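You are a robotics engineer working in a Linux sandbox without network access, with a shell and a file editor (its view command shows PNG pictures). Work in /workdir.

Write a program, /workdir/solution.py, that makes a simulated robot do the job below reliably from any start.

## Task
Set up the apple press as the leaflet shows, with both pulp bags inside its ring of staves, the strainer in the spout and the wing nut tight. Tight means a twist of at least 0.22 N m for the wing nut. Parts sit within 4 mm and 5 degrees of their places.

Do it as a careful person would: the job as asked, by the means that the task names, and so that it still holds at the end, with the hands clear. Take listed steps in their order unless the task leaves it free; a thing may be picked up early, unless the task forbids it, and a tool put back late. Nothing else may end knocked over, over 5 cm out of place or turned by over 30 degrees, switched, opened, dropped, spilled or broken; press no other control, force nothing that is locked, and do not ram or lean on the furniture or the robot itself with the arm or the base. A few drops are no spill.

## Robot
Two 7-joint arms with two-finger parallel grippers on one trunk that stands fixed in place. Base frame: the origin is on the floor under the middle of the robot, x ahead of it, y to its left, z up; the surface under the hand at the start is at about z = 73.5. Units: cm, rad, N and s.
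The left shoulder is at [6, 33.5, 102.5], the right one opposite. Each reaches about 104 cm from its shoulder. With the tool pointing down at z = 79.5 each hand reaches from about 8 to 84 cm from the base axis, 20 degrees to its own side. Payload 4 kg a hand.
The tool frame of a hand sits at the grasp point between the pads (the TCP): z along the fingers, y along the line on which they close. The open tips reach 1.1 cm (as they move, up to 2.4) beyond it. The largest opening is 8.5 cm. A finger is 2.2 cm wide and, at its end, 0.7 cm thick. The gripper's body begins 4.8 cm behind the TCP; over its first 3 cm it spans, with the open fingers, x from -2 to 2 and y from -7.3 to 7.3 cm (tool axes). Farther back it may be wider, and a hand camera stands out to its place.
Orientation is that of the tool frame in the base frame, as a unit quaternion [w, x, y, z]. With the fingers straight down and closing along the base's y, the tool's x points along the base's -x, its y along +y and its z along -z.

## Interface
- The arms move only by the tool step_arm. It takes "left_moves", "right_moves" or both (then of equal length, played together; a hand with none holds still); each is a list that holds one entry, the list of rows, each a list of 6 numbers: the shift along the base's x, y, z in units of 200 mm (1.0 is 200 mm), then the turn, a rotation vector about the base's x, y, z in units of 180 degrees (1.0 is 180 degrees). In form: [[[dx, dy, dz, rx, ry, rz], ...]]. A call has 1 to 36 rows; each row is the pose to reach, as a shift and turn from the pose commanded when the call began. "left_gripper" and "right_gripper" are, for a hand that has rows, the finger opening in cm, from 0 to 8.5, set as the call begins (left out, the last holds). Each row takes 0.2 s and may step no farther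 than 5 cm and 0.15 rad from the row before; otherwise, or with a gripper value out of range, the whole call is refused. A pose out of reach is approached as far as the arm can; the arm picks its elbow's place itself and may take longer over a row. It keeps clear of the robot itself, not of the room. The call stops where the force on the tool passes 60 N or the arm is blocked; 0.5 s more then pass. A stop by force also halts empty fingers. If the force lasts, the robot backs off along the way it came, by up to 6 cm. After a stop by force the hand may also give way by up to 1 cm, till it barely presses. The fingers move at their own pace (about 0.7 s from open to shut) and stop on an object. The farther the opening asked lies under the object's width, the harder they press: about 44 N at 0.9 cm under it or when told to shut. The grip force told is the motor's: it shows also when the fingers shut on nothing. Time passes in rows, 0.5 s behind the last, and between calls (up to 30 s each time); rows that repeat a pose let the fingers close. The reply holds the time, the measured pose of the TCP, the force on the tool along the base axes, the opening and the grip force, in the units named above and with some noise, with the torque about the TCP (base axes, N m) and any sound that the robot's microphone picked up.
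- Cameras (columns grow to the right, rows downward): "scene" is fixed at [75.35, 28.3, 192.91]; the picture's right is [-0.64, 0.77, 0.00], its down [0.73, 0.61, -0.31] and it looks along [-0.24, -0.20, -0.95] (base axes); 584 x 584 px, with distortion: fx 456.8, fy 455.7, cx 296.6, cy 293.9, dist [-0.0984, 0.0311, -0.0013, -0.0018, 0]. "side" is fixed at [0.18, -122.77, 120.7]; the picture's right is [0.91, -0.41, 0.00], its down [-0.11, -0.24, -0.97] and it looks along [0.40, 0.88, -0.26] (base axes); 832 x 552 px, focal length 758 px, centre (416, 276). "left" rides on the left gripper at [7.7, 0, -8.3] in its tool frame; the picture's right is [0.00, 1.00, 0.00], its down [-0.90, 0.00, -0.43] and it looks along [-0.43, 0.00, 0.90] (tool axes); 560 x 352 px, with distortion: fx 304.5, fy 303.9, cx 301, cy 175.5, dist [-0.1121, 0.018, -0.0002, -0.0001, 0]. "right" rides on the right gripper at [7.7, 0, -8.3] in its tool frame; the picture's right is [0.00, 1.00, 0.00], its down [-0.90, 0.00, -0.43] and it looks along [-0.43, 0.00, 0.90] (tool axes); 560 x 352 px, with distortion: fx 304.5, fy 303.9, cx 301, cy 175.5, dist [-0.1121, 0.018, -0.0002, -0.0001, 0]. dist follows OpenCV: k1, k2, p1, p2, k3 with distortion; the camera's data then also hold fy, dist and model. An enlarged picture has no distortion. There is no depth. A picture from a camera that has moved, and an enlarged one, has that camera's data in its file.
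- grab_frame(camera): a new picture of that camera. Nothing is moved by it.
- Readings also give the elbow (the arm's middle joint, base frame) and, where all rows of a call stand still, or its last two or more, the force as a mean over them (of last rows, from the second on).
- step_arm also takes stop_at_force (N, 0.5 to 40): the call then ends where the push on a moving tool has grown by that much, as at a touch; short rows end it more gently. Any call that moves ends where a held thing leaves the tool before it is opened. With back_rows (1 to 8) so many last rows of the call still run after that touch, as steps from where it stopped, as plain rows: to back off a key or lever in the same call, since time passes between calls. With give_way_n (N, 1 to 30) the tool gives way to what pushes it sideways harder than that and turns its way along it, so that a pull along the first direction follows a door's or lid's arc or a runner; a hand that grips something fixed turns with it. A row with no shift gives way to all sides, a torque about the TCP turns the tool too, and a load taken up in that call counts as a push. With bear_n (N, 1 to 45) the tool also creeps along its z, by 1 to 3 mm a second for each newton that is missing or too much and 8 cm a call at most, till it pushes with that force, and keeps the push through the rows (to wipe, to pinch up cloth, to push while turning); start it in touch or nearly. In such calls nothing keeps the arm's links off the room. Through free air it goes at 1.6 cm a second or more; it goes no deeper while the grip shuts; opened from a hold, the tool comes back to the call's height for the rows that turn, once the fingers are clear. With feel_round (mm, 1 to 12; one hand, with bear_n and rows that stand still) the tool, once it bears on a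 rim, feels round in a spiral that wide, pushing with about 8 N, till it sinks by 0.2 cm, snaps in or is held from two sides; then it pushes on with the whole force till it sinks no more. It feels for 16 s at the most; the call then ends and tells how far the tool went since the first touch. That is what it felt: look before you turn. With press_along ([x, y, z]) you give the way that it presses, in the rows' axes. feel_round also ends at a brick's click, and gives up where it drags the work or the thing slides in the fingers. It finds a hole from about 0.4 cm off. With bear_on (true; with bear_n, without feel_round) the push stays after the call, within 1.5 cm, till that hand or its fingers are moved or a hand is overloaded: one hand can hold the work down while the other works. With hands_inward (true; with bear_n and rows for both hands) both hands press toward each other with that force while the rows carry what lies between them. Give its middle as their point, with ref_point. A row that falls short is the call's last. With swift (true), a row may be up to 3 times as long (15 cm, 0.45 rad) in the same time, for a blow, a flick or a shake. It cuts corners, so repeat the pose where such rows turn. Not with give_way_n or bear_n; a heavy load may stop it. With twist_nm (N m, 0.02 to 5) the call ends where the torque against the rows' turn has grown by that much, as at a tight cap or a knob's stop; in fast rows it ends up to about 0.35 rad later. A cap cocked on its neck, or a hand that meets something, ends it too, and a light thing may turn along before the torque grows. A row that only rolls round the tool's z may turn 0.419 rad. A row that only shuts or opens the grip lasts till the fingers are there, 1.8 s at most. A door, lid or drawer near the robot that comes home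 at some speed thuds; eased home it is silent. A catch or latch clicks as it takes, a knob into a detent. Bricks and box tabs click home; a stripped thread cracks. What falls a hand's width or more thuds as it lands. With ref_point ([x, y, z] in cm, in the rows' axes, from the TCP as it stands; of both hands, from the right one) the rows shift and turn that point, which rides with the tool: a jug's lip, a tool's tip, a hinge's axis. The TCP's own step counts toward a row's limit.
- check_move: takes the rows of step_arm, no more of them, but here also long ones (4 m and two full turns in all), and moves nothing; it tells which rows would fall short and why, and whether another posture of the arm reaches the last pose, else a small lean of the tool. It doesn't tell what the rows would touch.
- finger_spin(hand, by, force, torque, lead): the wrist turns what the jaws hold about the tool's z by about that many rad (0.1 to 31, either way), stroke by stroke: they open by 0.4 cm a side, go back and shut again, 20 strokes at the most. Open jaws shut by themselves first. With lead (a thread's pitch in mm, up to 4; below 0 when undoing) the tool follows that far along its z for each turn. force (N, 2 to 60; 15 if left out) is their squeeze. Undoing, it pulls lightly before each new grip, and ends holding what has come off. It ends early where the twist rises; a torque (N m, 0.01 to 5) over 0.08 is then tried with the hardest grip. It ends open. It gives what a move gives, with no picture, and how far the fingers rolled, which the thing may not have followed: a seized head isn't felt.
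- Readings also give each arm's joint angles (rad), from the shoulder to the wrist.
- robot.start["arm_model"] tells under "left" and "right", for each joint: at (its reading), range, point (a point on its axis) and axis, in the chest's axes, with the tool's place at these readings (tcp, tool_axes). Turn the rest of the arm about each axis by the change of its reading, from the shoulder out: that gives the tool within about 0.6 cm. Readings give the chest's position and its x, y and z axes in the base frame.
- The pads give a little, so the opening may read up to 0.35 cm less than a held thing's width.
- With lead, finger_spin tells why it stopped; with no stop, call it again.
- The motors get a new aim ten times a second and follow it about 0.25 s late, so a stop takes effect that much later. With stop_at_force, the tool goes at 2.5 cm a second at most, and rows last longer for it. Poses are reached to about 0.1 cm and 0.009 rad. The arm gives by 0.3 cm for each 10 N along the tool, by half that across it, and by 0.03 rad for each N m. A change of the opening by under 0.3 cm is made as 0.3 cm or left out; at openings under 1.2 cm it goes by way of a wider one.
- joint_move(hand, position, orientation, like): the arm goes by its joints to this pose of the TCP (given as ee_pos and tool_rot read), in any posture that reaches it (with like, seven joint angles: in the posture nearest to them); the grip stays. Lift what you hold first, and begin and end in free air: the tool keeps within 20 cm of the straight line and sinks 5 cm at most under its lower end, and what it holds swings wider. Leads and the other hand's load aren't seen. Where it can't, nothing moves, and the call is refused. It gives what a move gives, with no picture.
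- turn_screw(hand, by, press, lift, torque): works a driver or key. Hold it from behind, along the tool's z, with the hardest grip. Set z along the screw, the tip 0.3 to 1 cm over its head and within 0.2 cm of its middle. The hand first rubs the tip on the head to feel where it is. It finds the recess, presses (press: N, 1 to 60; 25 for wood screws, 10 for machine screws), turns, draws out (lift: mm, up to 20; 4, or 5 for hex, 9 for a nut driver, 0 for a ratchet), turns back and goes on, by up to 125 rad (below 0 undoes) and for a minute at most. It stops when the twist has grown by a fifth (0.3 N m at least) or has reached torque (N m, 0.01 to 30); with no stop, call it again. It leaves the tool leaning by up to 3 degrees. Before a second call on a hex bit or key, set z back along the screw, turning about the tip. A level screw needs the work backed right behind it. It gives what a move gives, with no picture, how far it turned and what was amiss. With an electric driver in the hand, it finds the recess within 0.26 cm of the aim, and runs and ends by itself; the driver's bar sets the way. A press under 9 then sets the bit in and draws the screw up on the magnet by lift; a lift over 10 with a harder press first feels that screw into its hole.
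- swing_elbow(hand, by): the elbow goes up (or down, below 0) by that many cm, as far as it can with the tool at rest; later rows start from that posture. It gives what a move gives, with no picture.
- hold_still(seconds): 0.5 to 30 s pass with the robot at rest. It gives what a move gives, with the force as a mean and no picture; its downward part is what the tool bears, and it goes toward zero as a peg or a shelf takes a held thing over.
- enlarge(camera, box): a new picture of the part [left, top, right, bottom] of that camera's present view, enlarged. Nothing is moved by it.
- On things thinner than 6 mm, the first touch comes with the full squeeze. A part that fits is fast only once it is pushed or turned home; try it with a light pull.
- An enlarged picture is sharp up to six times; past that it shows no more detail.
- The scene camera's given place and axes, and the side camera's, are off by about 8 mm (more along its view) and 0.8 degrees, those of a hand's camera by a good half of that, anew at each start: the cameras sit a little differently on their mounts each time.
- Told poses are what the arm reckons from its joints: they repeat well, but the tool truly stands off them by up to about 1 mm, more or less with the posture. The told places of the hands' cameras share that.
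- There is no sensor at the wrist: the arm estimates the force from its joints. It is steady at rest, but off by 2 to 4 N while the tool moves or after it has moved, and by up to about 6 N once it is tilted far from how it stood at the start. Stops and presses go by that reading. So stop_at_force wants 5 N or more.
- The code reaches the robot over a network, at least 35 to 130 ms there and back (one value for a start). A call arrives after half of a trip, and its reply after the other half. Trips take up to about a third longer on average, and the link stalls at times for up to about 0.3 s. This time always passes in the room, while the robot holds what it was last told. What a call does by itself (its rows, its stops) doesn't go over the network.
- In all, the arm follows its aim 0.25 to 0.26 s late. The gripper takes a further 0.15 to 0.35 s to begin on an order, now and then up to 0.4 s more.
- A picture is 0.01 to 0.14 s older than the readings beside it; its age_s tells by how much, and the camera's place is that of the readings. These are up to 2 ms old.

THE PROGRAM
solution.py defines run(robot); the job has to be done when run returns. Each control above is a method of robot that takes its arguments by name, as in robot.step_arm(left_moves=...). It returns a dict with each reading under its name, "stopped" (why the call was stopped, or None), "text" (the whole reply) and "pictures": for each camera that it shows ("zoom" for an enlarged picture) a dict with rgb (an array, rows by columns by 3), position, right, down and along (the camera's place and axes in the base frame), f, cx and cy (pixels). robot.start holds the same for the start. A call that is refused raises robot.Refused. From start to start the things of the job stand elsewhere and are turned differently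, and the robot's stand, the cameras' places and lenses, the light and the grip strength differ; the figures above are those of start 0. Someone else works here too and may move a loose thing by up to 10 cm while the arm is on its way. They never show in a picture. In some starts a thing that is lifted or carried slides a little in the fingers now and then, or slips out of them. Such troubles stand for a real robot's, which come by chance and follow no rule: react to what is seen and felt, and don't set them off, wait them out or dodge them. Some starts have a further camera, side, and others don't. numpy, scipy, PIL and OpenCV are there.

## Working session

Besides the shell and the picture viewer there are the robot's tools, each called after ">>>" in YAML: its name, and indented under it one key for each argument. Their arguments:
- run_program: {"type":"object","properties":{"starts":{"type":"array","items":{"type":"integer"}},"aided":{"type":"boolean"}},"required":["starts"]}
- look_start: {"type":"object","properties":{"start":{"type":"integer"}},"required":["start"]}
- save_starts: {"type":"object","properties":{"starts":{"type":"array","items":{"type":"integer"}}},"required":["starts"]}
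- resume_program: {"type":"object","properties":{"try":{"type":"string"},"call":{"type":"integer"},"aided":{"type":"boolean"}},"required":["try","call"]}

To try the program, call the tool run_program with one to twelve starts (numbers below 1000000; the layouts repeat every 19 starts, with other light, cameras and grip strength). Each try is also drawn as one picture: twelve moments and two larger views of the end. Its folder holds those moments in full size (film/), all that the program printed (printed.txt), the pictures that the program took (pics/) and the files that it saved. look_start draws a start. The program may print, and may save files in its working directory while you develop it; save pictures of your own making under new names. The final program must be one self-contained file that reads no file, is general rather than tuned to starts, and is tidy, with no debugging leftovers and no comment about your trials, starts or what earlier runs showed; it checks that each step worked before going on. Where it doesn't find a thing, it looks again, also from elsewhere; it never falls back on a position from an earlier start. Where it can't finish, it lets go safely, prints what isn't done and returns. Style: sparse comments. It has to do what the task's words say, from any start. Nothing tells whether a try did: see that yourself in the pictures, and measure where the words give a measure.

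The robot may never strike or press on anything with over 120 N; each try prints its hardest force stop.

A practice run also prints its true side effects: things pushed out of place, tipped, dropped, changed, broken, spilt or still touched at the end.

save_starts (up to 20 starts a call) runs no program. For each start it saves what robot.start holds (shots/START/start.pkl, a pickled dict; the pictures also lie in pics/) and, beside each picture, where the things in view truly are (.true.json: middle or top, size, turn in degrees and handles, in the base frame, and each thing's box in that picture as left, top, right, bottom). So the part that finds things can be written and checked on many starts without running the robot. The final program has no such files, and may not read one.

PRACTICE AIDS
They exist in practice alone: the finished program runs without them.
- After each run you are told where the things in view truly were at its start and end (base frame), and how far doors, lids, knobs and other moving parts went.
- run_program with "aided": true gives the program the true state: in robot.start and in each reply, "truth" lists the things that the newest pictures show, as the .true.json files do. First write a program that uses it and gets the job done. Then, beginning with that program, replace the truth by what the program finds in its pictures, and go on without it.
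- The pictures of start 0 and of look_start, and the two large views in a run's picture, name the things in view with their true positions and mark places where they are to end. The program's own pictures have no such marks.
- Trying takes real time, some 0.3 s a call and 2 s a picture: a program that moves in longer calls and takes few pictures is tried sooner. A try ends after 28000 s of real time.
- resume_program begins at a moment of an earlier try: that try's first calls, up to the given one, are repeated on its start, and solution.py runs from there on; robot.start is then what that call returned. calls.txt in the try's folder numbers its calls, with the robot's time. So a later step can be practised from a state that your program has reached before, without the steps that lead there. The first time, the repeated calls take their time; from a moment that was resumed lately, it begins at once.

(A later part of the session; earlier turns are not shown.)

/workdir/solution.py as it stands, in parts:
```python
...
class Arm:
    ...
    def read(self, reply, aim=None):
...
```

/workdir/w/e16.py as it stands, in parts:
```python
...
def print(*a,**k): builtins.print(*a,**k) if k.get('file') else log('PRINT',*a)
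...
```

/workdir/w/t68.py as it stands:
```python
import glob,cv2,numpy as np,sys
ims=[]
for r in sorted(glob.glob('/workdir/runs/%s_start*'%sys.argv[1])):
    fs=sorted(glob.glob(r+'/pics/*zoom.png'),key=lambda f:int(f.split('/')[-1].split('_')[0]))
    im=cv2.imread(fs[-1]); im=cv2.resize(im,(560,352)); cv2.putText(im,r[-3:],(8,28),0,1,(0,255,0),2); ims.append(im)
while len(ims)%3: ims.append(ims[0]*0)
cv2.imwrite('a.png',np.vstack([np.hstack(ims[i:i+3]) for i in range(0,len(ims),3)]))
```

>>> run_program:
  starts: [175,176,177,178,179,180,181,182,183,184,185,186]

```text
start 175: the program ran to its end; ended at 1422 s after 609 calls; force stops 0; side effects: none; picture: runs/052_start175/film.png
truly, at the start (base frame, cm): apple press pan middle [50.0, 12.5, 83.4], turned -91.0 degrees; beech stave middle [52.6, 37.2, 79.6], turned 21.0 degrees; beech stave middle [57.7, 39.1, 79.6], turned 21.0 degrees; beech stave middle [62.7, 41.0, 79.6], turned 21.0 degrees; beech stave middle [54.5, 32.3, 79.6], turned 21.0 degrees; beech stave middle [59.5, 34.2, 79.6], turned 21.0 degrees; beech stave middle [64.6, 36.1, 79.6], turned 21.0 degrees; beech stave middle [51.1, -2.8, 79.6], turned -1.0 degrees; beech stave middle [56.5, -2.8, 79.6], turned -1.0 degrees; beech stave middle [61.9, -2.9, 79.6], turned -1.0 degrees; beech stave middle [51.0, -8.0, 79.6], turned -1.0 degrees; beech stave middle [56.4, -8.0, 79.6], turned -1.0 degrees; beech stave middle [61.8, -8.1, 79.6], turned -1.0 degrees; apple pulp bag middle [35.8, 51.4, 76.5], turned 0.0 degrees; apple pulp bag middle [41.0, 63.9, 76.5], turned 38.0 degrees; spout strainer middle [42.7, 34.4, 75.8], turned -100.0 degrees
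truly, at the end (base frame, cm): apple press pan middle [50.0, 12.5, 83.4], turned -91.0 degrees; beech stave middle [49.6, 6.7, 84.0], turned 164.0 degrees; beech stave middle [52.7, 6.6, 84.0], turned 14.0 degrees; beech stave middle [55.4, 8.2, 84.0], turned -136.0 degrees; beech stave middle [55.5, 16.6, 84.0], turned 134.0 degrees; beech stave middle [57.0, 13.9, 84.0], turned 104.0 degrees; beech stave middle [57.0, 10.8, 84.0], turned -106.0 degrees; beech stave middle [47.0, 16.7, 84.0], turned 44.0 degrees; beech stave middle [49.7, 18.2, 84.0], turned 14.0 degrees; beech stave middle [52.8, 18.2, 84.0], turned -16.0 degrees; beech stave middle [45.4, 14.0, 84.0], turned 74.0 degrees; beech stave middle [45.4, 10.9, 84.0], turned -76.0 degrees; beech stave middle [46.9, 8.3, 84.0], turned -46.0 degrees; apple pulp bag middle [51.4, 15.3, 81.5], turned 89.0 degrees; apple pulp bag middle [51.1, 9.5, 81.5], turned -90.0 degrees; spout strainer middle [39.2, 12.6, 80.4], turned 89.0 degrees
Trouble: the hoop has been moved
The press is set up and its wing nut is tight.

start 176: the program ran to its end; ended at 1460 s after 609 calls; force stops 0; side effects: none; picture: runs/052_start176/film.png
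truly, at the start (base frame, cm): apple press pan middle [45.6, 14.6, 83.4], turned -176.0 degrees; beech stave middle [38.3, 38.7, 79.6], turned 4.0 degrees; beech stave middle [43.7, 39.1, 79.6], turned 4.0 degrees; beech stave middle [49.1, 39.5, 79.6], turned 4.0 degrees; beech stave middle [38.7, 33.5, 79.6], turned 4.0 degrees; beech stave middle [44.1, 33.9, 79.6], turned 4.0 degrees; beech stave middle [49.4, 34.3, 79.6], turned 4.0 degrees; beech stave middle [46.3, -3.0, 79.6], turned -5.0 degrees; beech stave middle [51.7, -3.5, 79.6], turned -5.0 degrees; beech stave middle [57.1, -4.0, 79.6], turned -5.0 degrees; beech stave middle [45.9, -8.2, 79.6], turned -5.0 degrees; beech stave middle [51.2, -8.7, 79.6], turned -5.0 degrees; beech stave middle [56.6, -9.2, 79.6], turned -5.0 degrees; apple pulp bag middle [27.4, 46.0, 76.5], turned -92.0 degrees; apple pulp bag middle [35.6, 67.0, 76.5], turned 75.0 degrees; spout strainer middle [29.1, 30.9, 75.8], turned -99.0 degrees
truly, at the end (base frame, cm): apple press pan middle [45.6, 14.6, 83.4], turned -176.0 degrees; beech stave middle [41.2, 17.2, 84.0], turned -130.0 degrees; beech stave middle [43.7, 19.0, 84.0], turned 20.0 degrees; beech stave middle [47.7, 7.7, 84.0], turned -160.0 degrees; beech stave middle [39.9, 14.5, 84.0], turned 80.0 degrees; beech stave middle [40.1, 11.4, 84.0], turned -71.0 degrees; beech stave middle [51.6, 12.3, 84.0], turned -101.0 degrees; beech stave middle [41.8, 8.9, 84.0], turned 139.0 degrees; beech stave middle [44.6, 7.5, 84.0], turned -11.0 degrees; beech stave middle [50.3, 9.5, 84.0], turned 49.0 degrees; beech stave middle [46.8, 19.3, 84.0], turned 170.0 degrees; beech stave middle [49.6, 17.9, 84.0], turned 139.0 degrees; beech stave middle [51.3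, 15.4, 84.0], turned 109.0 degrees; apple pulp bag middle [43.0, 13.1, 81.5], turned -175.0 degrees; apple pulp bag middle [48.6, 13.6, 81.5], turned 7.0 degrees; spout strainer middle [44.8, 25.4, 80.4], turned 5.0 degrees
Trouble: the pulp bag has been moved
The press is set up and its wing nut is tight.

start 177: the program ran to its end; ended at 1395 s after 613 calls; force stops 0; side effects: none; picture: runs/052_start177/film.png
truly, at the start (base frame, cm): apple press pan middle [52.3, 3.2, 83.4], turned -83.0 degrees; beech stave middle [55.6, 26.5, 79.6], turned -11.0 degrees; beech stave middle [60.9, 25.5, 79.6], turned -11.0 degrees; beech stave middle [66.2, 24.5, 79.6], turned -11.0 degrees; beech stave middle [54.7, 21.4, 79.6], turned -11.0 degrees; beech stave middle [60.0, 20.4, 79.6], turned -11.0 degrees; beech stave middle [65.3, 19.4, 79.6], turned -11.0 degrees; beech stave middle [50.0, -16.8, 79.6], turned 7.0 degrees; beech stave middle [55.3, -16.1, 79.6], turned 7.0 degrees; beech stave middle [60.7, -15.4, 79.6], turned 7.0 degrees; beech stave middle [50.7, -22.0, 79.6], turned 7.0 degrees; beech stave middle [56.0, -21.3, 79.6], turned 7.0 degrees; beech stave middle [61.4, -20.6, 79.6], turned 7.0 degrees; apple pulp bag middle [28.4, 5.1, 76.5], turned 126.0 degrees; apple pulp bag middle [34.7, 40.2, 76.5], turned 25.0 degrees; spout strainer middle [36.5, 29.6, 75.8], turned -97.0 degrees
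truly, at the end (base frame, cm): apple press pan middle [52.3, 3.1, 83.4], turned -83.0 degrees; beech stave middle [52.7, -2.6, 84.0], turned 172.0 degrees; beech stave middle [55.8, -2.3, 84.0], turned -158.0 degrees; beech stave middle [59.5, 2.5, 84.0], turned -98.0 degrees; beech stave middle [57.3, 8.0, 84.0], turned -38.0 degrees; beech stave middle [59.1, 5.5, 84.0], turned 112.0 degrees; beech stave middle [58.3, -0.4, 84.0], turned -128.0 degrees; beech stave middle [47.6, 4.1, 84.0], turned 82.0 degrees; beech stave middle [48.0, 1.0, 84.0], turned 112.0 degrees; beech stave middle [49.9, -1.4, 84.0], turned -38.0 degrees; beech stave middle [48.8, 7.0, 84.0], turned 52.0 degrees; beech stave middle [51.3, 8.8, 84.0], turned 22.0 degrees; beech stave middle [54.4, 9.2, 84.0], turned -8.0 degrees; apple pulp bag middle [54.1, 0.3, 81.5], turned -80.0 degrees; apple pulp bag middle [53.3, 6.0, 81.5], turned 96.0 degrees; spout strainer middle [41.6, 1.9, 80.4], turned 97.0 degrees
The press is set up and its wing nut is tight.

start 178: the program ran to its end; ended at 1617 s after 699 calls; force stops 0; side effects: none; picture: runs/052_start178/film.png
truly, at the start (base frame, cm): apple press pan middle [67.5, 2.8, 83.4], turned -95.0 degrees; beech stave middle [67.7, 33.7, 79.6], turned -21.0 degrees; beech stave middle [72.7, 31.8, 79.6], turned -21.0 degrees; beech stave middle [77.7, 29.8, 79.6], turned -21.0 degrees; beech stave middle [65.8, 28.9, 79.6], turned -21.0 degrees; beech stave middle [70.8, 26.9, 79.6], turned -21.0 degrees; beech stave middle [75.8, 24.9, 79.6], turned -21.0 degrees; beech stave middle [64.2, -15.3, 79.6], turned -2.0 degrees; beech stave middle [69.6, -15.5, 79.6], turned -2.0 degrees; beech stave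 middle [75.0, -15.7, 79.6], turned -2.0 degrees; beech stave middle [64.0, -20.5, 79.6], turned -2.0 degrees; beech stave middle [69.4, -20.7, 79.6], turned -2.0 degrees; beech stave middle [74.8, -20.9, 79.6], turned -2.0 degrees; apple pulp bag middle [51.0, 37.1, 76.5], turned 95.0 degrees; apple pulp bag middle [56.8, 50.6, 76.5], turned -44.0 degrees; spout strainer middle [49.9, 21.2, 75.8], turned -96.0 degrees
truly, at the end (base frame, cm): apple press pan middle [67.5, 2.8, 83.4], turned -95.0 degrees; beech stave middle [64.1, -1.1, 84.0], turned -50.0 degrees; beech stave middle [70.7, 8.4, 84.0], turned -20.0 degrees; beech stave middle [74.6, 3.8, 84.0], turned -80.0 degrees; beech stave middle [67.6, 8.6, 84.0], turned 10.0 degrees; beech stave middle [66.6, -2.9, 84.0], turned -20.0 degrees; beech stave middle [73.3, 6.6, 84.0], turned -50.0 degrees; beech stave middle [64.8, 7.3, 84.0], turned 40.0 degrees; beech stave middle [69.7, -3.1, 84.0], turned 10.0 degrees; beech stave middle [74.3, 0.7, 84.0], turned 70.0 degrees; beech stave middle [63.1, 4.8, 84.0], turned 70.0 degrees; beech stave middle [62.8, 1.7, 84.0], turned 100.0 degrees; beech stave middle [72.5, -1.8, 84.0], turned 40.0 degrees; apple pulp bag middle [69.1, 5.5, 81.5], turned 84.0 degrees; apple pulp bag middle [68.6, -0.1, 81.5], turned -94.0 degrees; spout strainer middle [56.7, 3.8, 80.4], turned 86.0 degrees
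Trouble: the washer slipped out of the fingers
Trouble: the wing nut slipped out of the fingers
The press is set up and its wing nut is tight.

start 179: the program ran to its end; ended at 1396 s after 607 calls; force stops 0; side effects: none; picture: runs/052_start179/film.png
truly, at the start (base frame, cm): apple press pan middle [54.7, 4.0, 83.4], turned -94.0 degrees; beech stave middle [44.0, 25.5, 79.6], turned -5.0 degrees; beech stave middle [49.4, 25.1, 79.6], turned -5.0 degrees; beech stave middle [54.8, 24.7, 79.6], turned -5.0 degrees; beech stave middle [43.6, 20.4, 79.6], turned -5.0 degrees; beech stave middle [49.0, 19.9, 79.6], turned -5.0 degrees; beech stave middle [54.4, 19.5, 79.6], turned -5.0 degrees; beech stave middle [41.2, -18.3, 79.6], turned 8.0 degrees; beech stave middle [46.5, -17.6, 79.6], turned 8.0 degrees; beech stave middle [51.9, -16.8, 79.6], turned 8.0 degrees; beech stave middle [41.9, -23.5, 79.6], turned 8.0 degrees; beech stave middle [47.3, -22.7, 79.6], turned 8.0 degrees; beech stave middle [52.6, -21.9, 79.6], turned 8.0 degrees; apple pulp bag middle [75.5, 32.0, 76.5], turned 71.0 degrees; apple pulp bag middle [40.1, 45.5, 76.5], turned -20.0 degrees; spout strainer middle [33.3, 21.7, 75.8], turned -96.0 degrees
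truly, at the end (base frame, cm): apple press pan middle [54.7, 4.0, 83.4], turned -94.0 degrees; beech stave middle [57.9, 9.6, 84.0], turned -19.0 degrees; beech stave middle [57.1, -2.0, 84.0], turned -169.0 degrees; beech stave middle [59.9, -0.6, 84.0], turned 41.0 degrees; beech stave middle [54.0, -1.8, 84.0], turned -19.0 degrees; beech stave middle [60.5, 7.8, 84.0], turned -49.0 degrees; beech stave middle [61.6, 1.9, 84.0], turned -109.0 degrees; beech stave middle [52.0, 8.4, 84.0], turned -139.0 degrees; beech stave middle [54.8, 9.7, 84.0], turned -169.0 degrees; beech stave middle [61.8, 5.0, 84.0], turned -79.0 degrees; beech stave middle [50.3, 5.8, 84.0], turned 71.0 degrees; beech stave middle [50.1, 2.7, 84.0], turned 101.0 degrees; beech stave middle [51.4, 0.0, 84.0], turned 131.0 degrees; apple pulp bag middle [56.2, 6.7, 81.5], turned 85.0 degrees; apple pulp bag middle [55.6, 1.1, 81.5], turned -94.0 degrees; spout strainer middle [44.0, 4.7, 80.4], turned 86.0 degrees
The press is set up and its wing nut is tight.

start 180: the program ran to its end; ended at 1403 s after 610 calls; force stops 0; side effects: none; picture: runs/052_start180/film.png
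truly, at the start (base frame, cm): apple press pan middle [60.9, -0.4, 83.4], turned -82.0 degrees; beech stave middle [61.8, 26.8, 79.6], turned -30.0 degrees; beech stave middle [66.5, 24.1, 79.6], turned -30.0 degrees; beech stave middle [71.2, 21.5, 79.6], turned -30.0 degrees; beech stave middle [59.2, 22.3, 79.6], turned -30.0 degrees; beech stave middle [63.9, 19.6, 79.6], turned -30.0 degrees; beech stave middle [68.6, 16.9, 79.6], turned -30.0 degrees; beech stave middle [50.6, -19.0, 79.6], turned -31.0 degrees; beech stave middle [55.2, -21.8, 79.6], turned -31.0 degrees; beech stave middle [59.8, -24.6, 79.6], turned -31.0 degrees; beech stave middle [47.9, -23.5, 79.6], turned -31.0 degrees; beech stave middle [52.5, -26.3, 79.6], turned -31.0 degrees; beech stave middle [57.1, -29.1, 79.6], turned -31.0 degrees; apple pulp bag middle [44.7, 31.5, 76.5], turned 57.0 degrees; apple pulp bag middle [52.9, 42.9, 76.5], turned -174.0 degrees; spout strainer middle [41.9, 16.4, 75.8], turned -98.0 degrees
truly, at the end (base frame, cm): apple press pan middle [60.9, -0.4, 83.4], turned -82.0 degrees; beech stave middle [59.8, 5.2, 84.0], turned -157.0 degrees; beech stave middle [62.9, 5.7, 84.0], turned -7.0 degrees; beech stave middle [67.6, 2.0, 84.0], turned -67.0 degrees; beech stave middle [56.2, 0.5, 84.0], turned 83.0 degrees; beech stave middle [61.4, -6.2, 84.0], turned -7.0 degrees; beech stave middle [65.7, 4.5, 84.0], turned -37.0 degrees; beech stave middle [57.3, 3.3, 84.0], turned -127.0 degrees; beech stave middle [64.4, -5.8, 84.0], turned -157.0 degrees; beech stave middle [68.1, -1.0, 84.0], turned 83.0 degrees; beech stave middle [56.6, -2.6, 84.0], turned -67.0 degrees; beech stave middle [58.5, -5.1, 84.0], turned -37.0 degrees; beech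 stave middle [66.9, -3.9, 84.0], turned -127.0 degrees; apple pulp bag middle [61.9, 2.5, 81.5], turned 97.0 degrees; apple pulp bag middle [62.5, -3.3, 81.5], turned -81.0 degrees; spout strainer middle [50.2, -1.9, 80.4], turned 98.0 degrees
The press is set up and its wing nut is tight.

start 181: the program ran to its end; ended at 1412 s after 601 calls; force stops 0; side effects: none; picture: runs/052_start181/film.png
truly, at the start (base frame, cm): apple press pan middle [51.0, 9.9, 83.4], turned -96.0 degrees; beech stave middle [44.8, 36.7, 79.6], turned 2.0 degrees; beech stave middle [50.2, 36.9, 79.6], turned 2.0 degrees; beech stave middle [55.6, 37.0, 79.6], turned 2.0 degrees; beech stave middle [44.9, 31.5, 79.6], turned 2.0 degrees; beech stave middle [50.3, 31.7, 79.6], turned 2.0 degrees; beech stave middle [55.7, 31.8, 79.6], turned 2.0 degrees; beech stave middle [48.6, -9.4, 79.6], turned -1.0 degrees; beech stave middle [54.0, -9.5, 79.6], turned -1.0 degrees; beech stave middle [59.4, -9.6, 79.6], turned -1.0 degrees; beech stave middle [48.5, -14.6, 79.6], turned -1.0 degrees; beech stave middle [53.9, -14.7, 79.6], turned -1.0 degrees; beech stave middle [59.3, -14.8, 79.6], turned -1.0 degrees; apple pulp bag middle [34.4, 46.5, 76.5], turned -125.0 degrees; apple pulp bag middle [40.0, 58.5, 76.5], turned -162.0 degrees; spout strainer middle [35.7, 35.5, 75.8], turned -85.0 degrees
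truly, at the end (base frame, cm): apple press pan middle [51.0, 9.9, 83.4], turned -96.0 degrees; beech stave middle [50.1, 4.2, 84.0], turned -21.0 degrees; beech stave middle [53.2, 3.8, 84.0], turned -171.0 degrees; beech stave middle [56.0, 5.1, 84.0], turned -141.0 degrees; beech stave middle [56.9, 13.5, 84.0], turned -51.0 degrees; beech stave middle [58.1, 10.6, 84.0], turned -81.0 degrees; beech stave middle [57.8, 7.6, 84.0], turned -111.0 degrees; beech stave middle [48.4, 14.4, 84.0], turned -141.0 degrees; beech stave middle [51.3, 15.6, 84.0], turned -171.0 degrees; beech stave middle [54.3, 15.3, 84.0], turned -21.0 degrees; beech stave middle [46.6, 11.9, 84.0], turned -111.0 degrees; beech stave middle [46.3, 8.8, 84.0], turned 100.0 degrees; beech stave middle [47.6, 6.0, 84.0], turned -51.0 degrees; apple pulp bag middle [52.6, 12.5, 81.5], turned 83.0 degrees; apple pulp bag middle [52.0, 6.8, 81.5], turned -93.0 degrees; spout strainer middle [40.3, 11.0, 80.4], turned -96.0 degrees
The press is set up and its wing nut is tight.

start 182: the program ran to its end; ended at 1492 s after 645 calls; force stops 0; side effects: none; picture: runs/052_start182/film.png
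truly, at the start (base frame, cm): apple press pan middle [63.1, 8.7, 83.4], turned 92.0 degrees; beech stave middle [70.6, 33.1, 79.6], turned -19.0 degrees; beech stave middle [75.7, 31.3, 79.6], turned -19.0 degrees; beech stave middle [80.8, 29.6, 79.6], turned -19.0 degrees; beech stave middle [68.9, 28.2, 79.6], turned -19.0 degrees; beech stave middle [74.0, 26.4, 79.6], turned -19.0 degrees; beech stave middle [79.1, 24.7, 79.6], turned -19.0 degrees; beech stave middle [62.1, -8.6, 79.6], turned -10.0 degrees; beech stave middle [67.4, -9.5, 79.6], turned -10.0 degrees; beech stave middle [72.7, -10.5, 79.6], turned -10.0 degrees; beech stave middle [61.2, -13.7, 79.6], turned -10.0 degrees; beech stave middle [66.5, -14.7, 79.6], turned -10.0 degrees; beech stave middle [71.8, -15.6, 79.6], turned -10.0 degrees; apple pulp bag middle [76.2, 49.9, 76.5], turned 163.0 degrees; apple pulp bag middle [55.1, 44.7, 76.5], turned -8.0 degrees; spout strainer middle [46.2, 28.6, 75.8], turned -93.0 degrees
truly, at the end (base frame, cm): apple press pan middle [63.1, 8.7, 83.4], turned 92.0 degrees; beech stave middle [60.6, 2.8, 84.0], turned -13.0 degrees; beech stave middle [63.7, 2.9, 84.0], turned 17.0 degrees; beech stave middle [67.8, 7.3, 84.0], turned -103.0 degrees; beech stave middle [63.3, 14.5, 84.0], turned -13.0 degrees; beech stave middle [66.0, 13.0, 84.0], turned -43.0 degrees; beech stave middle [67.6, 10.4, 84.0], turned -73.0 degrees; beech stave middle [57.5, 12.8, 84.0], turned -133.0 degrees; beech stave middle [60.2, 14.4, 84.0], turned 17.0 degrees; beech stave middle [66.3, 4.6, 84.0], turned 47.0 degrees; beech stave middle [56.1, 10.0, 84.0], turned 77.0 degrees; beech stave middle [56.2, 6.9, 84.0], turned 107.0 degrees; beech stave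 middle [57.9, 4.3, 84.0], turned -43.0 degrees; apple pulp bag middle [62.0, 11.5, 81.5], turned 90.0 degrees; apple pulp bag middle [62.1, 5.8, 81.5], turned -86.0 degrees; spout strainer middle [73.9, 9.1, 80.4], turned 92.0 degrees
Trouble: the hoop has been moved
The press is set up and its wing nut is tight.

start 183: the program ran to its end; ended at 1355 s after 607 calls; force stops 0; side effects: none; picture: runs/052_start183/film.png
truly, at the start (base frame, cm): apple press pan middle [55.9, -0.7, 83.4], turned -82.0 degrees; beech stave middle [53.1, 24.0, 79.6], turned -11.0 degrees; beech stave middle [58.4, 22.9, 79.6], turned -11.0 degrees; beech stave middle [63.7, 21.8, 79.6], turned -11.0 degrees; beech stave middle [52.1, 18.9, 79.6], turned -11.0 degrees; beech stave middle [57.4, 17.8, 79.6], turned -11.0 degrees; beech stave middle [62.7, 16.7, 79.6], turned -11.0 degrees; beech stave middle [49.5, -18.2, 79.6], turned 3.0 degrees; beech stave middle [54.9, -17.9, 79.6], turned 3.0 degrees; beech stave middle [60.3, -17.6, 79.6], turned 3.0 degrees; beech stave middle [49.7, -23.4, 79.6], turned 3.0 degrees; beech stave middle [55.1, -23.1, 79.6], turned 3.0 degrees; beech stave middle [60.5, -22.8, 79.6], turned 3.0 degrees; apple pulp bag middle [42.0, 32.4, 76.5], turned -152.0 degrees; apple pulp bag middle [39.9, 51.1, 76.5], turned 66.0 degrees; spout strainer middle [39.2, 22.3, 75.8], turned -92.0 degrees
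truly, at the end (base frame, cm): apple press pan middle [55.9, -0.7, 83.4], turned -82.0 degrees; beech stave middle [56.4, -6.4, 84.0], turned -7.0 degrees; beech stave middle [59.5, -6.0, 84.0], turned -157.0 degrees; beech stave middle [62.6, 1.9, 84.0], turned -67.0 degrees; beech stave middle [57.8, 5.5, 84.0], turned -7.0 degrees; beech stave middle [60.7, 4.3, 84.0], turned -37.0 degrees; beech stave middle [63.0, -1.2, 84.0], turned -97.0 degrees; beech stave middle [53.5, -5.3, 84.0], turned -37.0 degrees; beech stave middle [51.1, 0.2, 84.0], turned 83.0 degrees; beech stave middle [61.9, -4.1, 84.0], turned 53.0 degrees; beech stave middle [51.6, -2.9, 84.0], turned 113.0 degrees; beech stave middle [52.3, 3.1, 84.0], turned 53.0 degrees; beech stave middle [54.7, 5.1, 84.0], turned 23.0 degrees; apple pulp bag middle [56.9, 2.4, 81.5], turned 96.0 degrees; apple pulp bag middle [57.4, -3.3, 81.5], turned -82.0 degrees; spout strainer middle [45.2, -2.2, 80.4], turned 98.0 degrees
The press is set up and its wing nut is tight.

start 184: the program ran to its end; ended at 1357 s after 597 calls; force stops 0; side effects: none; picture: runs/052_start184/film.png
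truly, at the start (base frame, cm): apple press pan middle [64.4, 13.7, 83.4], turned -92.0 degrees; beech stave middle [59.3, 34.9, 79.6], turned 11.0 degrees; beech stave middle [64.6, 35.9, 79.6], turned 11.0 degrees; beech stave middle [69.9, 37.0, 79.6], turned 11.0 degrees; beech stave middle [60.3, 29.8, 79.6], turned 11.0 degrees; beech stave middle [65.6, 30.8, 79.6], turned 11.0 degrees; beech stave middle [70.9, 31.9, 79.6], turned 11.0 degrees; beech stave middle [60.7, -3.1, 79.6], turned -18.0 degrees; beech stave middle [65.8, -4.8, 79.6], turned -18.0 degrees; beech stave middle [71.0, -6.4, 79.6], turned -18.0 degrees; beech stave middle [59.1, -8.1, 79.6], turned -18.0 degrees; beech stave middle [64.2, -9.7, 79.6], turned -18.0 degrees; beech stave middle [69.4, -11.4, 79.6], turned -18.0 degrees; apple pulp bag middle [44.5, 45.7, 76.5], turned -31.0 degrees; apple pulp bag middle [45.7, 58.8, 76.5], turned -105.0 degrees; spout strainer middle [43.2, 30.6, 75.8], turned -116.0 degrees
truly, at the end (base frame, cm): apple press pan middle [64.4, 13.7, 83.4], turned -92.0 degrees; beech stave middle [61.2, 9.6, 84.0], turned -47.0 degrees; beech stave middle [63.8, 8.0, 84.0], turned -17.0 degrees; beech stave middle [66.9, 7.9, 84.0], turned 13.0 degrees; beech stave middle [67.4, 19.4, 84.0], turned -17.0 degrees; beech stave middle [70.0, 17.8, 84.0], turned -47.0 degrees; beech stave middle [71.4, 15.0, 84.0], turned -77.0 degrees; beech stave middle [61.5, 18.1, 84.0], turned -137.0 degrees; beech stave middle [64.3, 19.5, 84.0], turned 13.0 degrees; beech stave middle [71.3, 11.9, 84.0], turned 73.0 degrees; beech stave middle [59.9, 15.4, 84.0], turned -107.0 degrees; beech stave middle [59.7, 12.3, 84.0], turned -77.0 degrees; beech stave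 middle [69.6, 9.3, 84.0], turned 43.0 degrees; apple pulp bag middle [65.8, 16.5, 81.5], turned 86.0 degrees; apple pulp bag middle [65.7, 10.8, 81.5], turned -91.0 degrees; spout strainer middle [53.6, 14.2, 80.4], turned 88.0 degrees
The press is set up and its wing nut is tight.

start 185: the program ran to its end; ended at 1322 s after 584 calls; force stops 0; side effects: none; picture: runs/052_start185/film.png
truly, at the start (base frame, cm): apple press pan middle [49.6, 13.1, 83.4], turned -97.0 degrees; beech stave middle [43.7, 35.7, 79.6], turned 4.0 degrees; beech stave middle [49.1, 36.1, 79.6], turned 4.0 degrees; beech stave middle [54.5, 36.4, 79.6], turned 4.0 degrees; beech stave middle [44.1, 30.5, 79.6], turned 4.0 degrees; beech stave middle [49.5, 30.9, 79.6], turned 4.0 degrees; beech stave middle [54.9, 31.2, 79.6], turned 4.0 degrees; beech stave middle [45.1, -2.9, 79.6], turned 0.0 degrees; beech stave middle [50.5, -2.9, 79.6], turned 0.0 degrees; beech stave middle [55.9, -2.9, 79.6], turned 0.0 degrees; beech stave middle [45.1, -8.1, 79.6], turned 0.0 degrees; beech stave middle [50.5, -8.1, 79.6], turned 0.0 degrees; beech stave middle [55.9, -8.1, 79.6], turned 0.0 degrees; apple pulp bag middle [33.8, 48.4, 76.5], turned -33.0 degrees; apple pulp bag middle [49.6, 47.5, 76.5], turned 75.0 degrees; spout strainer middle [33.0, 34.5, 75.8], turned -93.0 degrees
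truly, at the end (base frame, cm): apple press pan middle [49.6, 13.1, 83.4], turned -97.0 degrees; beech stave middle [45.3, 15.3, 84.0], turned 67.0 degrees; beech stave middle [44.9, 12.2, 84.0], turned 98.0 degrees; beech stave middle [53.1, 18.5, 84.0], turned -22.0 degrees; beech stave middle [47.2, 17.7, 84.0], turned 38.0 degrees; beech stave middle [50.1, 18.9, 84.0], turned 8.0 degrees; beech stave middle [48.5, 7.4, 84.0], turned -22.0 degrees; beech stave middle [55.6, 16.6, 84.0], turned 127.0 degrees; beech stave middle [56.8, 13.8, 84.0], turned 97.0 degrees; beech stave middle [56.4, 10.7, 84.0], turned 67.0 degrees; beech stave middle [46.1, 9.3, 84.0], turned 128.0 degrees; beech stave middle [51.6, 7.0, 84.0], turned 8.0 degrees; beech stave middle [54.4, 8.2, 84.0], turned -143.0 degrees; apple pulp bag middle [51.3, 15.8, 81.5], turned 80.0 degrees; apple pulp bag middle [50.6, 10.2, 81.5], turned -96.0 degrees; spout strainer middle [38.9, 14.6, 80.4], turned -97.0 degrees
The press is set up and its wing nut is tight.

start 186: the program ran to its end; ended at 1464 s after 628 calls; force stops 0; side effects: none; picture: runs/052_start186/film.png
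truly, at the start (base frame, cm): apple press pan middle [63.2, 16.6, 83.4], turned -96.0 degrees; beech stave middle [54.5, 38.5, 79.6], turned -1.0 degrees; beech stave middle [59.9, 38.4, 79.6], turned -1.0 degrees; beech stave middle [65.3, 38.3, 79.6], turned -1.0 degrees; beech stave middle [54.4, 33.3, 79.6], turned -1.0 degrees; beech stave middle [59.8, 33.2, 79.6], turned -1.0 degrees; beech stave middle [65.2, 33.1, 79.6], turned -1.0 degrees; beech stave middle [50.0, -6.4, 79.6], turned 31.0 degrees; beech stave middle [54.6, -3.7, 79.6], turned 31.0 degrees; beech stave middle [59.3, -0.9, 79.6], turned 31.0 degrees; beech stave middle [52.6, -10.9, 79.6], turned 31.0 degrees; beech stave middle [57.3, -8.2, 79.6], turned 31.0 degrees; beech stave middle [61.9, -5.4, 79.6], turned 31.0 degrees; apple pulp bag middle [46.5, 51.9, 76.5], turned -156.0 degrees; apple pulp bag middle [55.0, 62.2, 76.5], turned -180.0 degrees; spout strainer middle [43.5, 38.8, 75.8], turned -79.0 degrees
truly, at the end (base frame, cm): apple press pan middle [63.2, 16.6, 83.4], turned -96.0 degrees; beech stave middle [58.5, 15.6, 84.0], turned 99.0 degrees; beech stave middle [62.2, 10.9, 84.0], turned -21.0 degrees; beech stave middle [68.1, 11.8, 84.0], turned -141.0 degrees; beech stave middle [58.8, 18.7, 84.0], turned -112.0 degrees; beech stave middle [63.5, 22.4, 84.0], turned 9.0 degrees; beech stave middle [69.1, 20.2, 84.0], turned -51.0 degrees; beech stave middle [60.6, 21.2, 84.0], turned -142.0 degrees; beech stave middle [66.6, 22.1, 84.0], turned 159.0 degrees; beech stave middle [70.3, 17.4, 84.0], turned -82.0 degrees; beech stave middle [59.7, 12.8, 84.0], turned 129.0 degrees; beech stave middle [65.3, 10.6, 84.0], turned 9.0 degrees; beech stave middle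 [70.0, 14.3, 84.0], turned 68.0 degrees; apple pulp bag middle [64.9, 19.2, 81.5], turned 82.0 degrees; apple pulp bag middle [64.1, 13.7, 81.5], turned -96.0 degrees; spout strainer middle [52.5, 17.8, 80.4], turned -96.0 degrees
Trouble: the pulp bag has been moved
The press is set up and its wing nut is tight.
```

```bash
cd /workdir && cmp solution.py runs/052_start186/solution.py && echo "same file as tried"; grep -nE "#" solution.py | grep -v -- "-----" | cut -c1-170; grep -n "print(" solution.py; cd w && python t68.py 052
```

```text
same file as tried
564:# A place's depth is the way from first touch to home; a part may be let go at the heights in slack.
721:            shown &= self.look_up(self.colour("ruddy"), P) < 0.5  # an edge with red on both sides is the pan's own
829:    alike = (PLATE,) if shape is WASHER else (shape,)  # the plate's hub is as wide as the washer
1171:# A part rests at T; the hand has it slack higher. It clears the site along pull and then up by rise, the open hand along way.
1422:        elif thing.place and thing.shape is BAG:  # the edge of the pan's rib runs close beside its own
1454:        upright = 0.05 * (shape is PLATE)  # upside down, it has no hub to be missed in the pictures
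1536:# How a part may be left on the table for a new grasp, if it cannot be stood up.
1647:        if thing.shape is BAG:  # gripped off its middle, it swivels back as it is let go
1673:        for other in self.every(BAG):  # a finger between the bags can turn the other one
1958:                print("Trouble:", trouble)
1992:        print("Stopped:", failure)
1994:    print("Not done: " + "; ".join(job.undone()) if job.undone() else "The press is set up and its wing nut is tight.")
```

View /workdir/w/a.png

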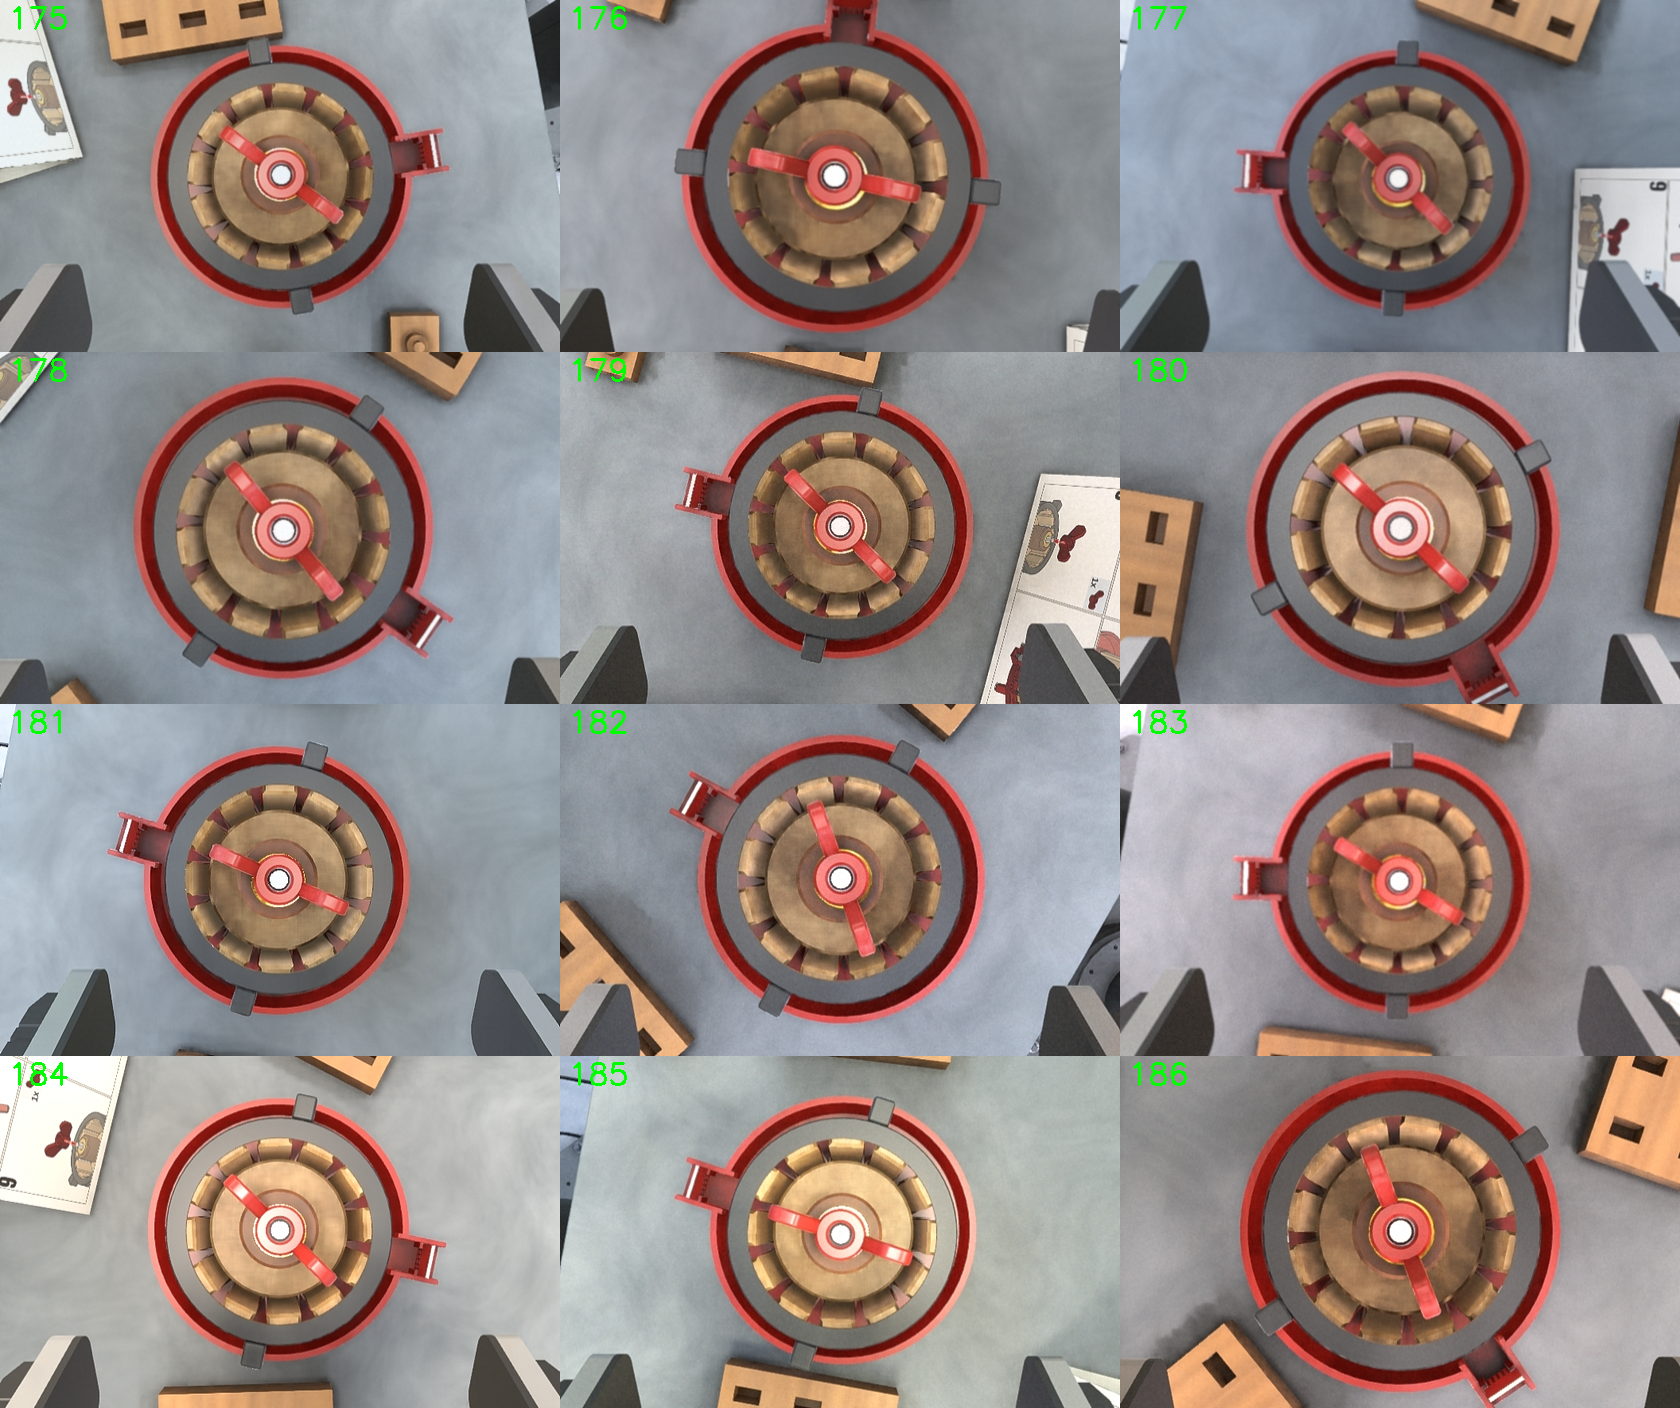

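View /workdir/runs/052_start178/film.png

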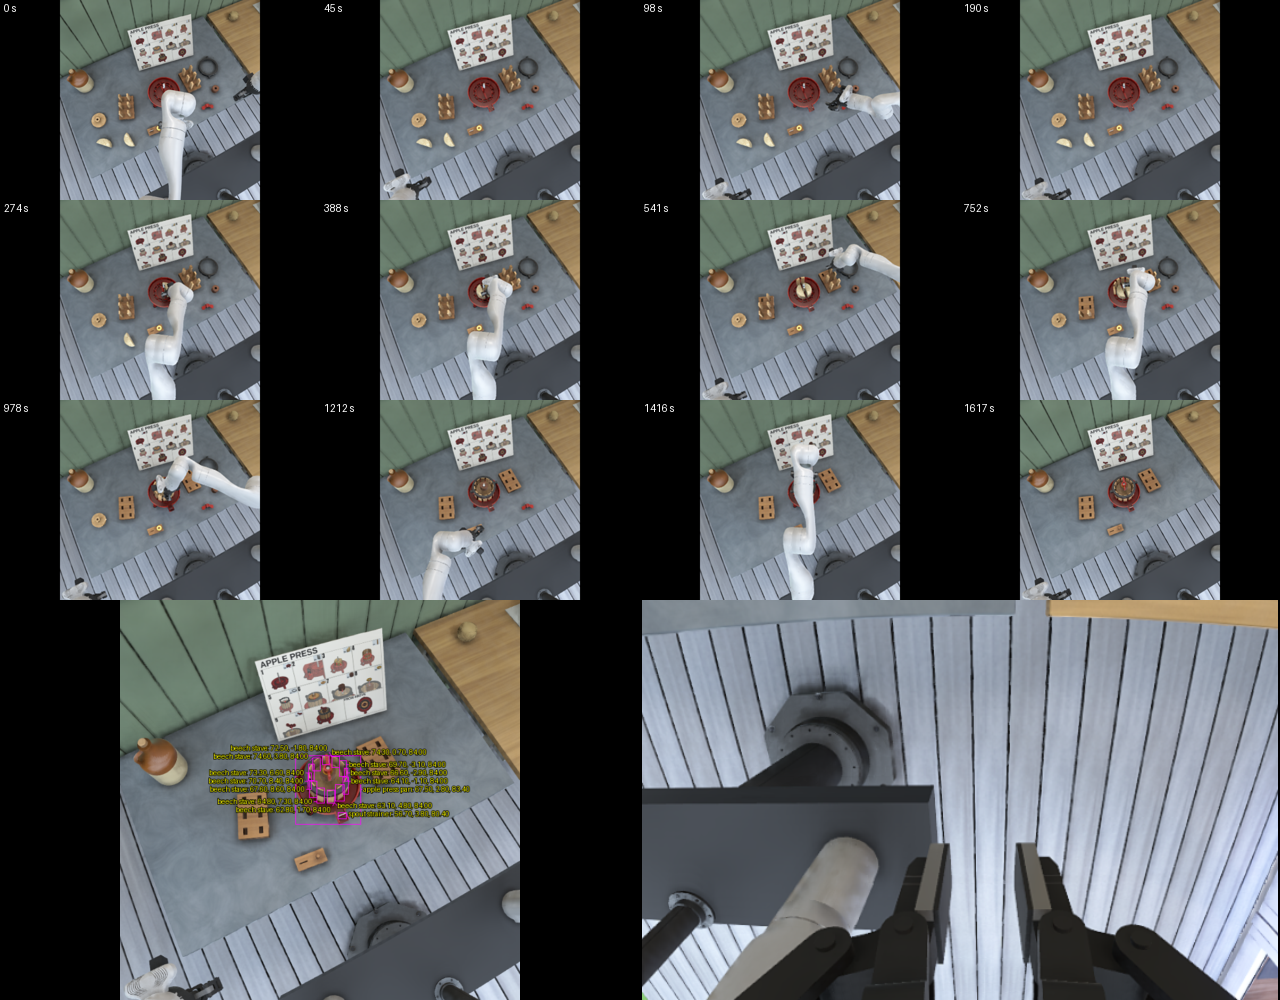

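```bash
cd /workdir && wc -l solution.py && python3 -c "import ast;ast.parse(open('solution.py').read());print('parses')" && ls runs | tail -3 && ls runs/052 | head -20 && find runs/052 -name printed.txt | sort | while read f; do echo "== $f"; tail -n 4 "$f"; done
```

```text
1994 solution.py
parses
052_start184
052_start185
052_start186ls: cannot access 'runs/052': No such file or directory
find: ‘runs/052’: No such file or directory
```

```bash
cd /workdir && for d in runs/052_start*; do echo "== $d"; tail -n 6 "$d/printed.txt" | cut -c1-220; done
```

```text
== runs/052_start175
Trouble: the hoop has been moved
The press is set up and its wing nut is tight.
== runs/052_start176
Trouble: the pulp bag has been moved
The press is set up and its wing nut is tight.
== runs/052_start177
The press is set up and its wing nut is tight.
== runs/052_start178
Trouble: the washer slipped out of the fingers
Trouble: the wing nut slipped out of the fingers
The press is set up and its wing nut is tight.
== runs/052_start179
The press is set up and its wing nut is tight.
== runs/052_start180
The press is set up and its wing nut is tight.
== runs/052_start181
The press is set up and its wing nut is tight.
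== runs/052_start182
Trouble: the hoop has been moved
The press is set up and its wing nut is tight.
== runs/052_start183
The press is set up and its wing nut is tight.
== runs/052_start184
The press is set up and its wing nut is tight.
== runs/052_start185
The press is set up and its wing nut is tight.
== runs/052_start186
Trouble: the pulp bag has been moved
The press is set up and its wing nut is tight.
```

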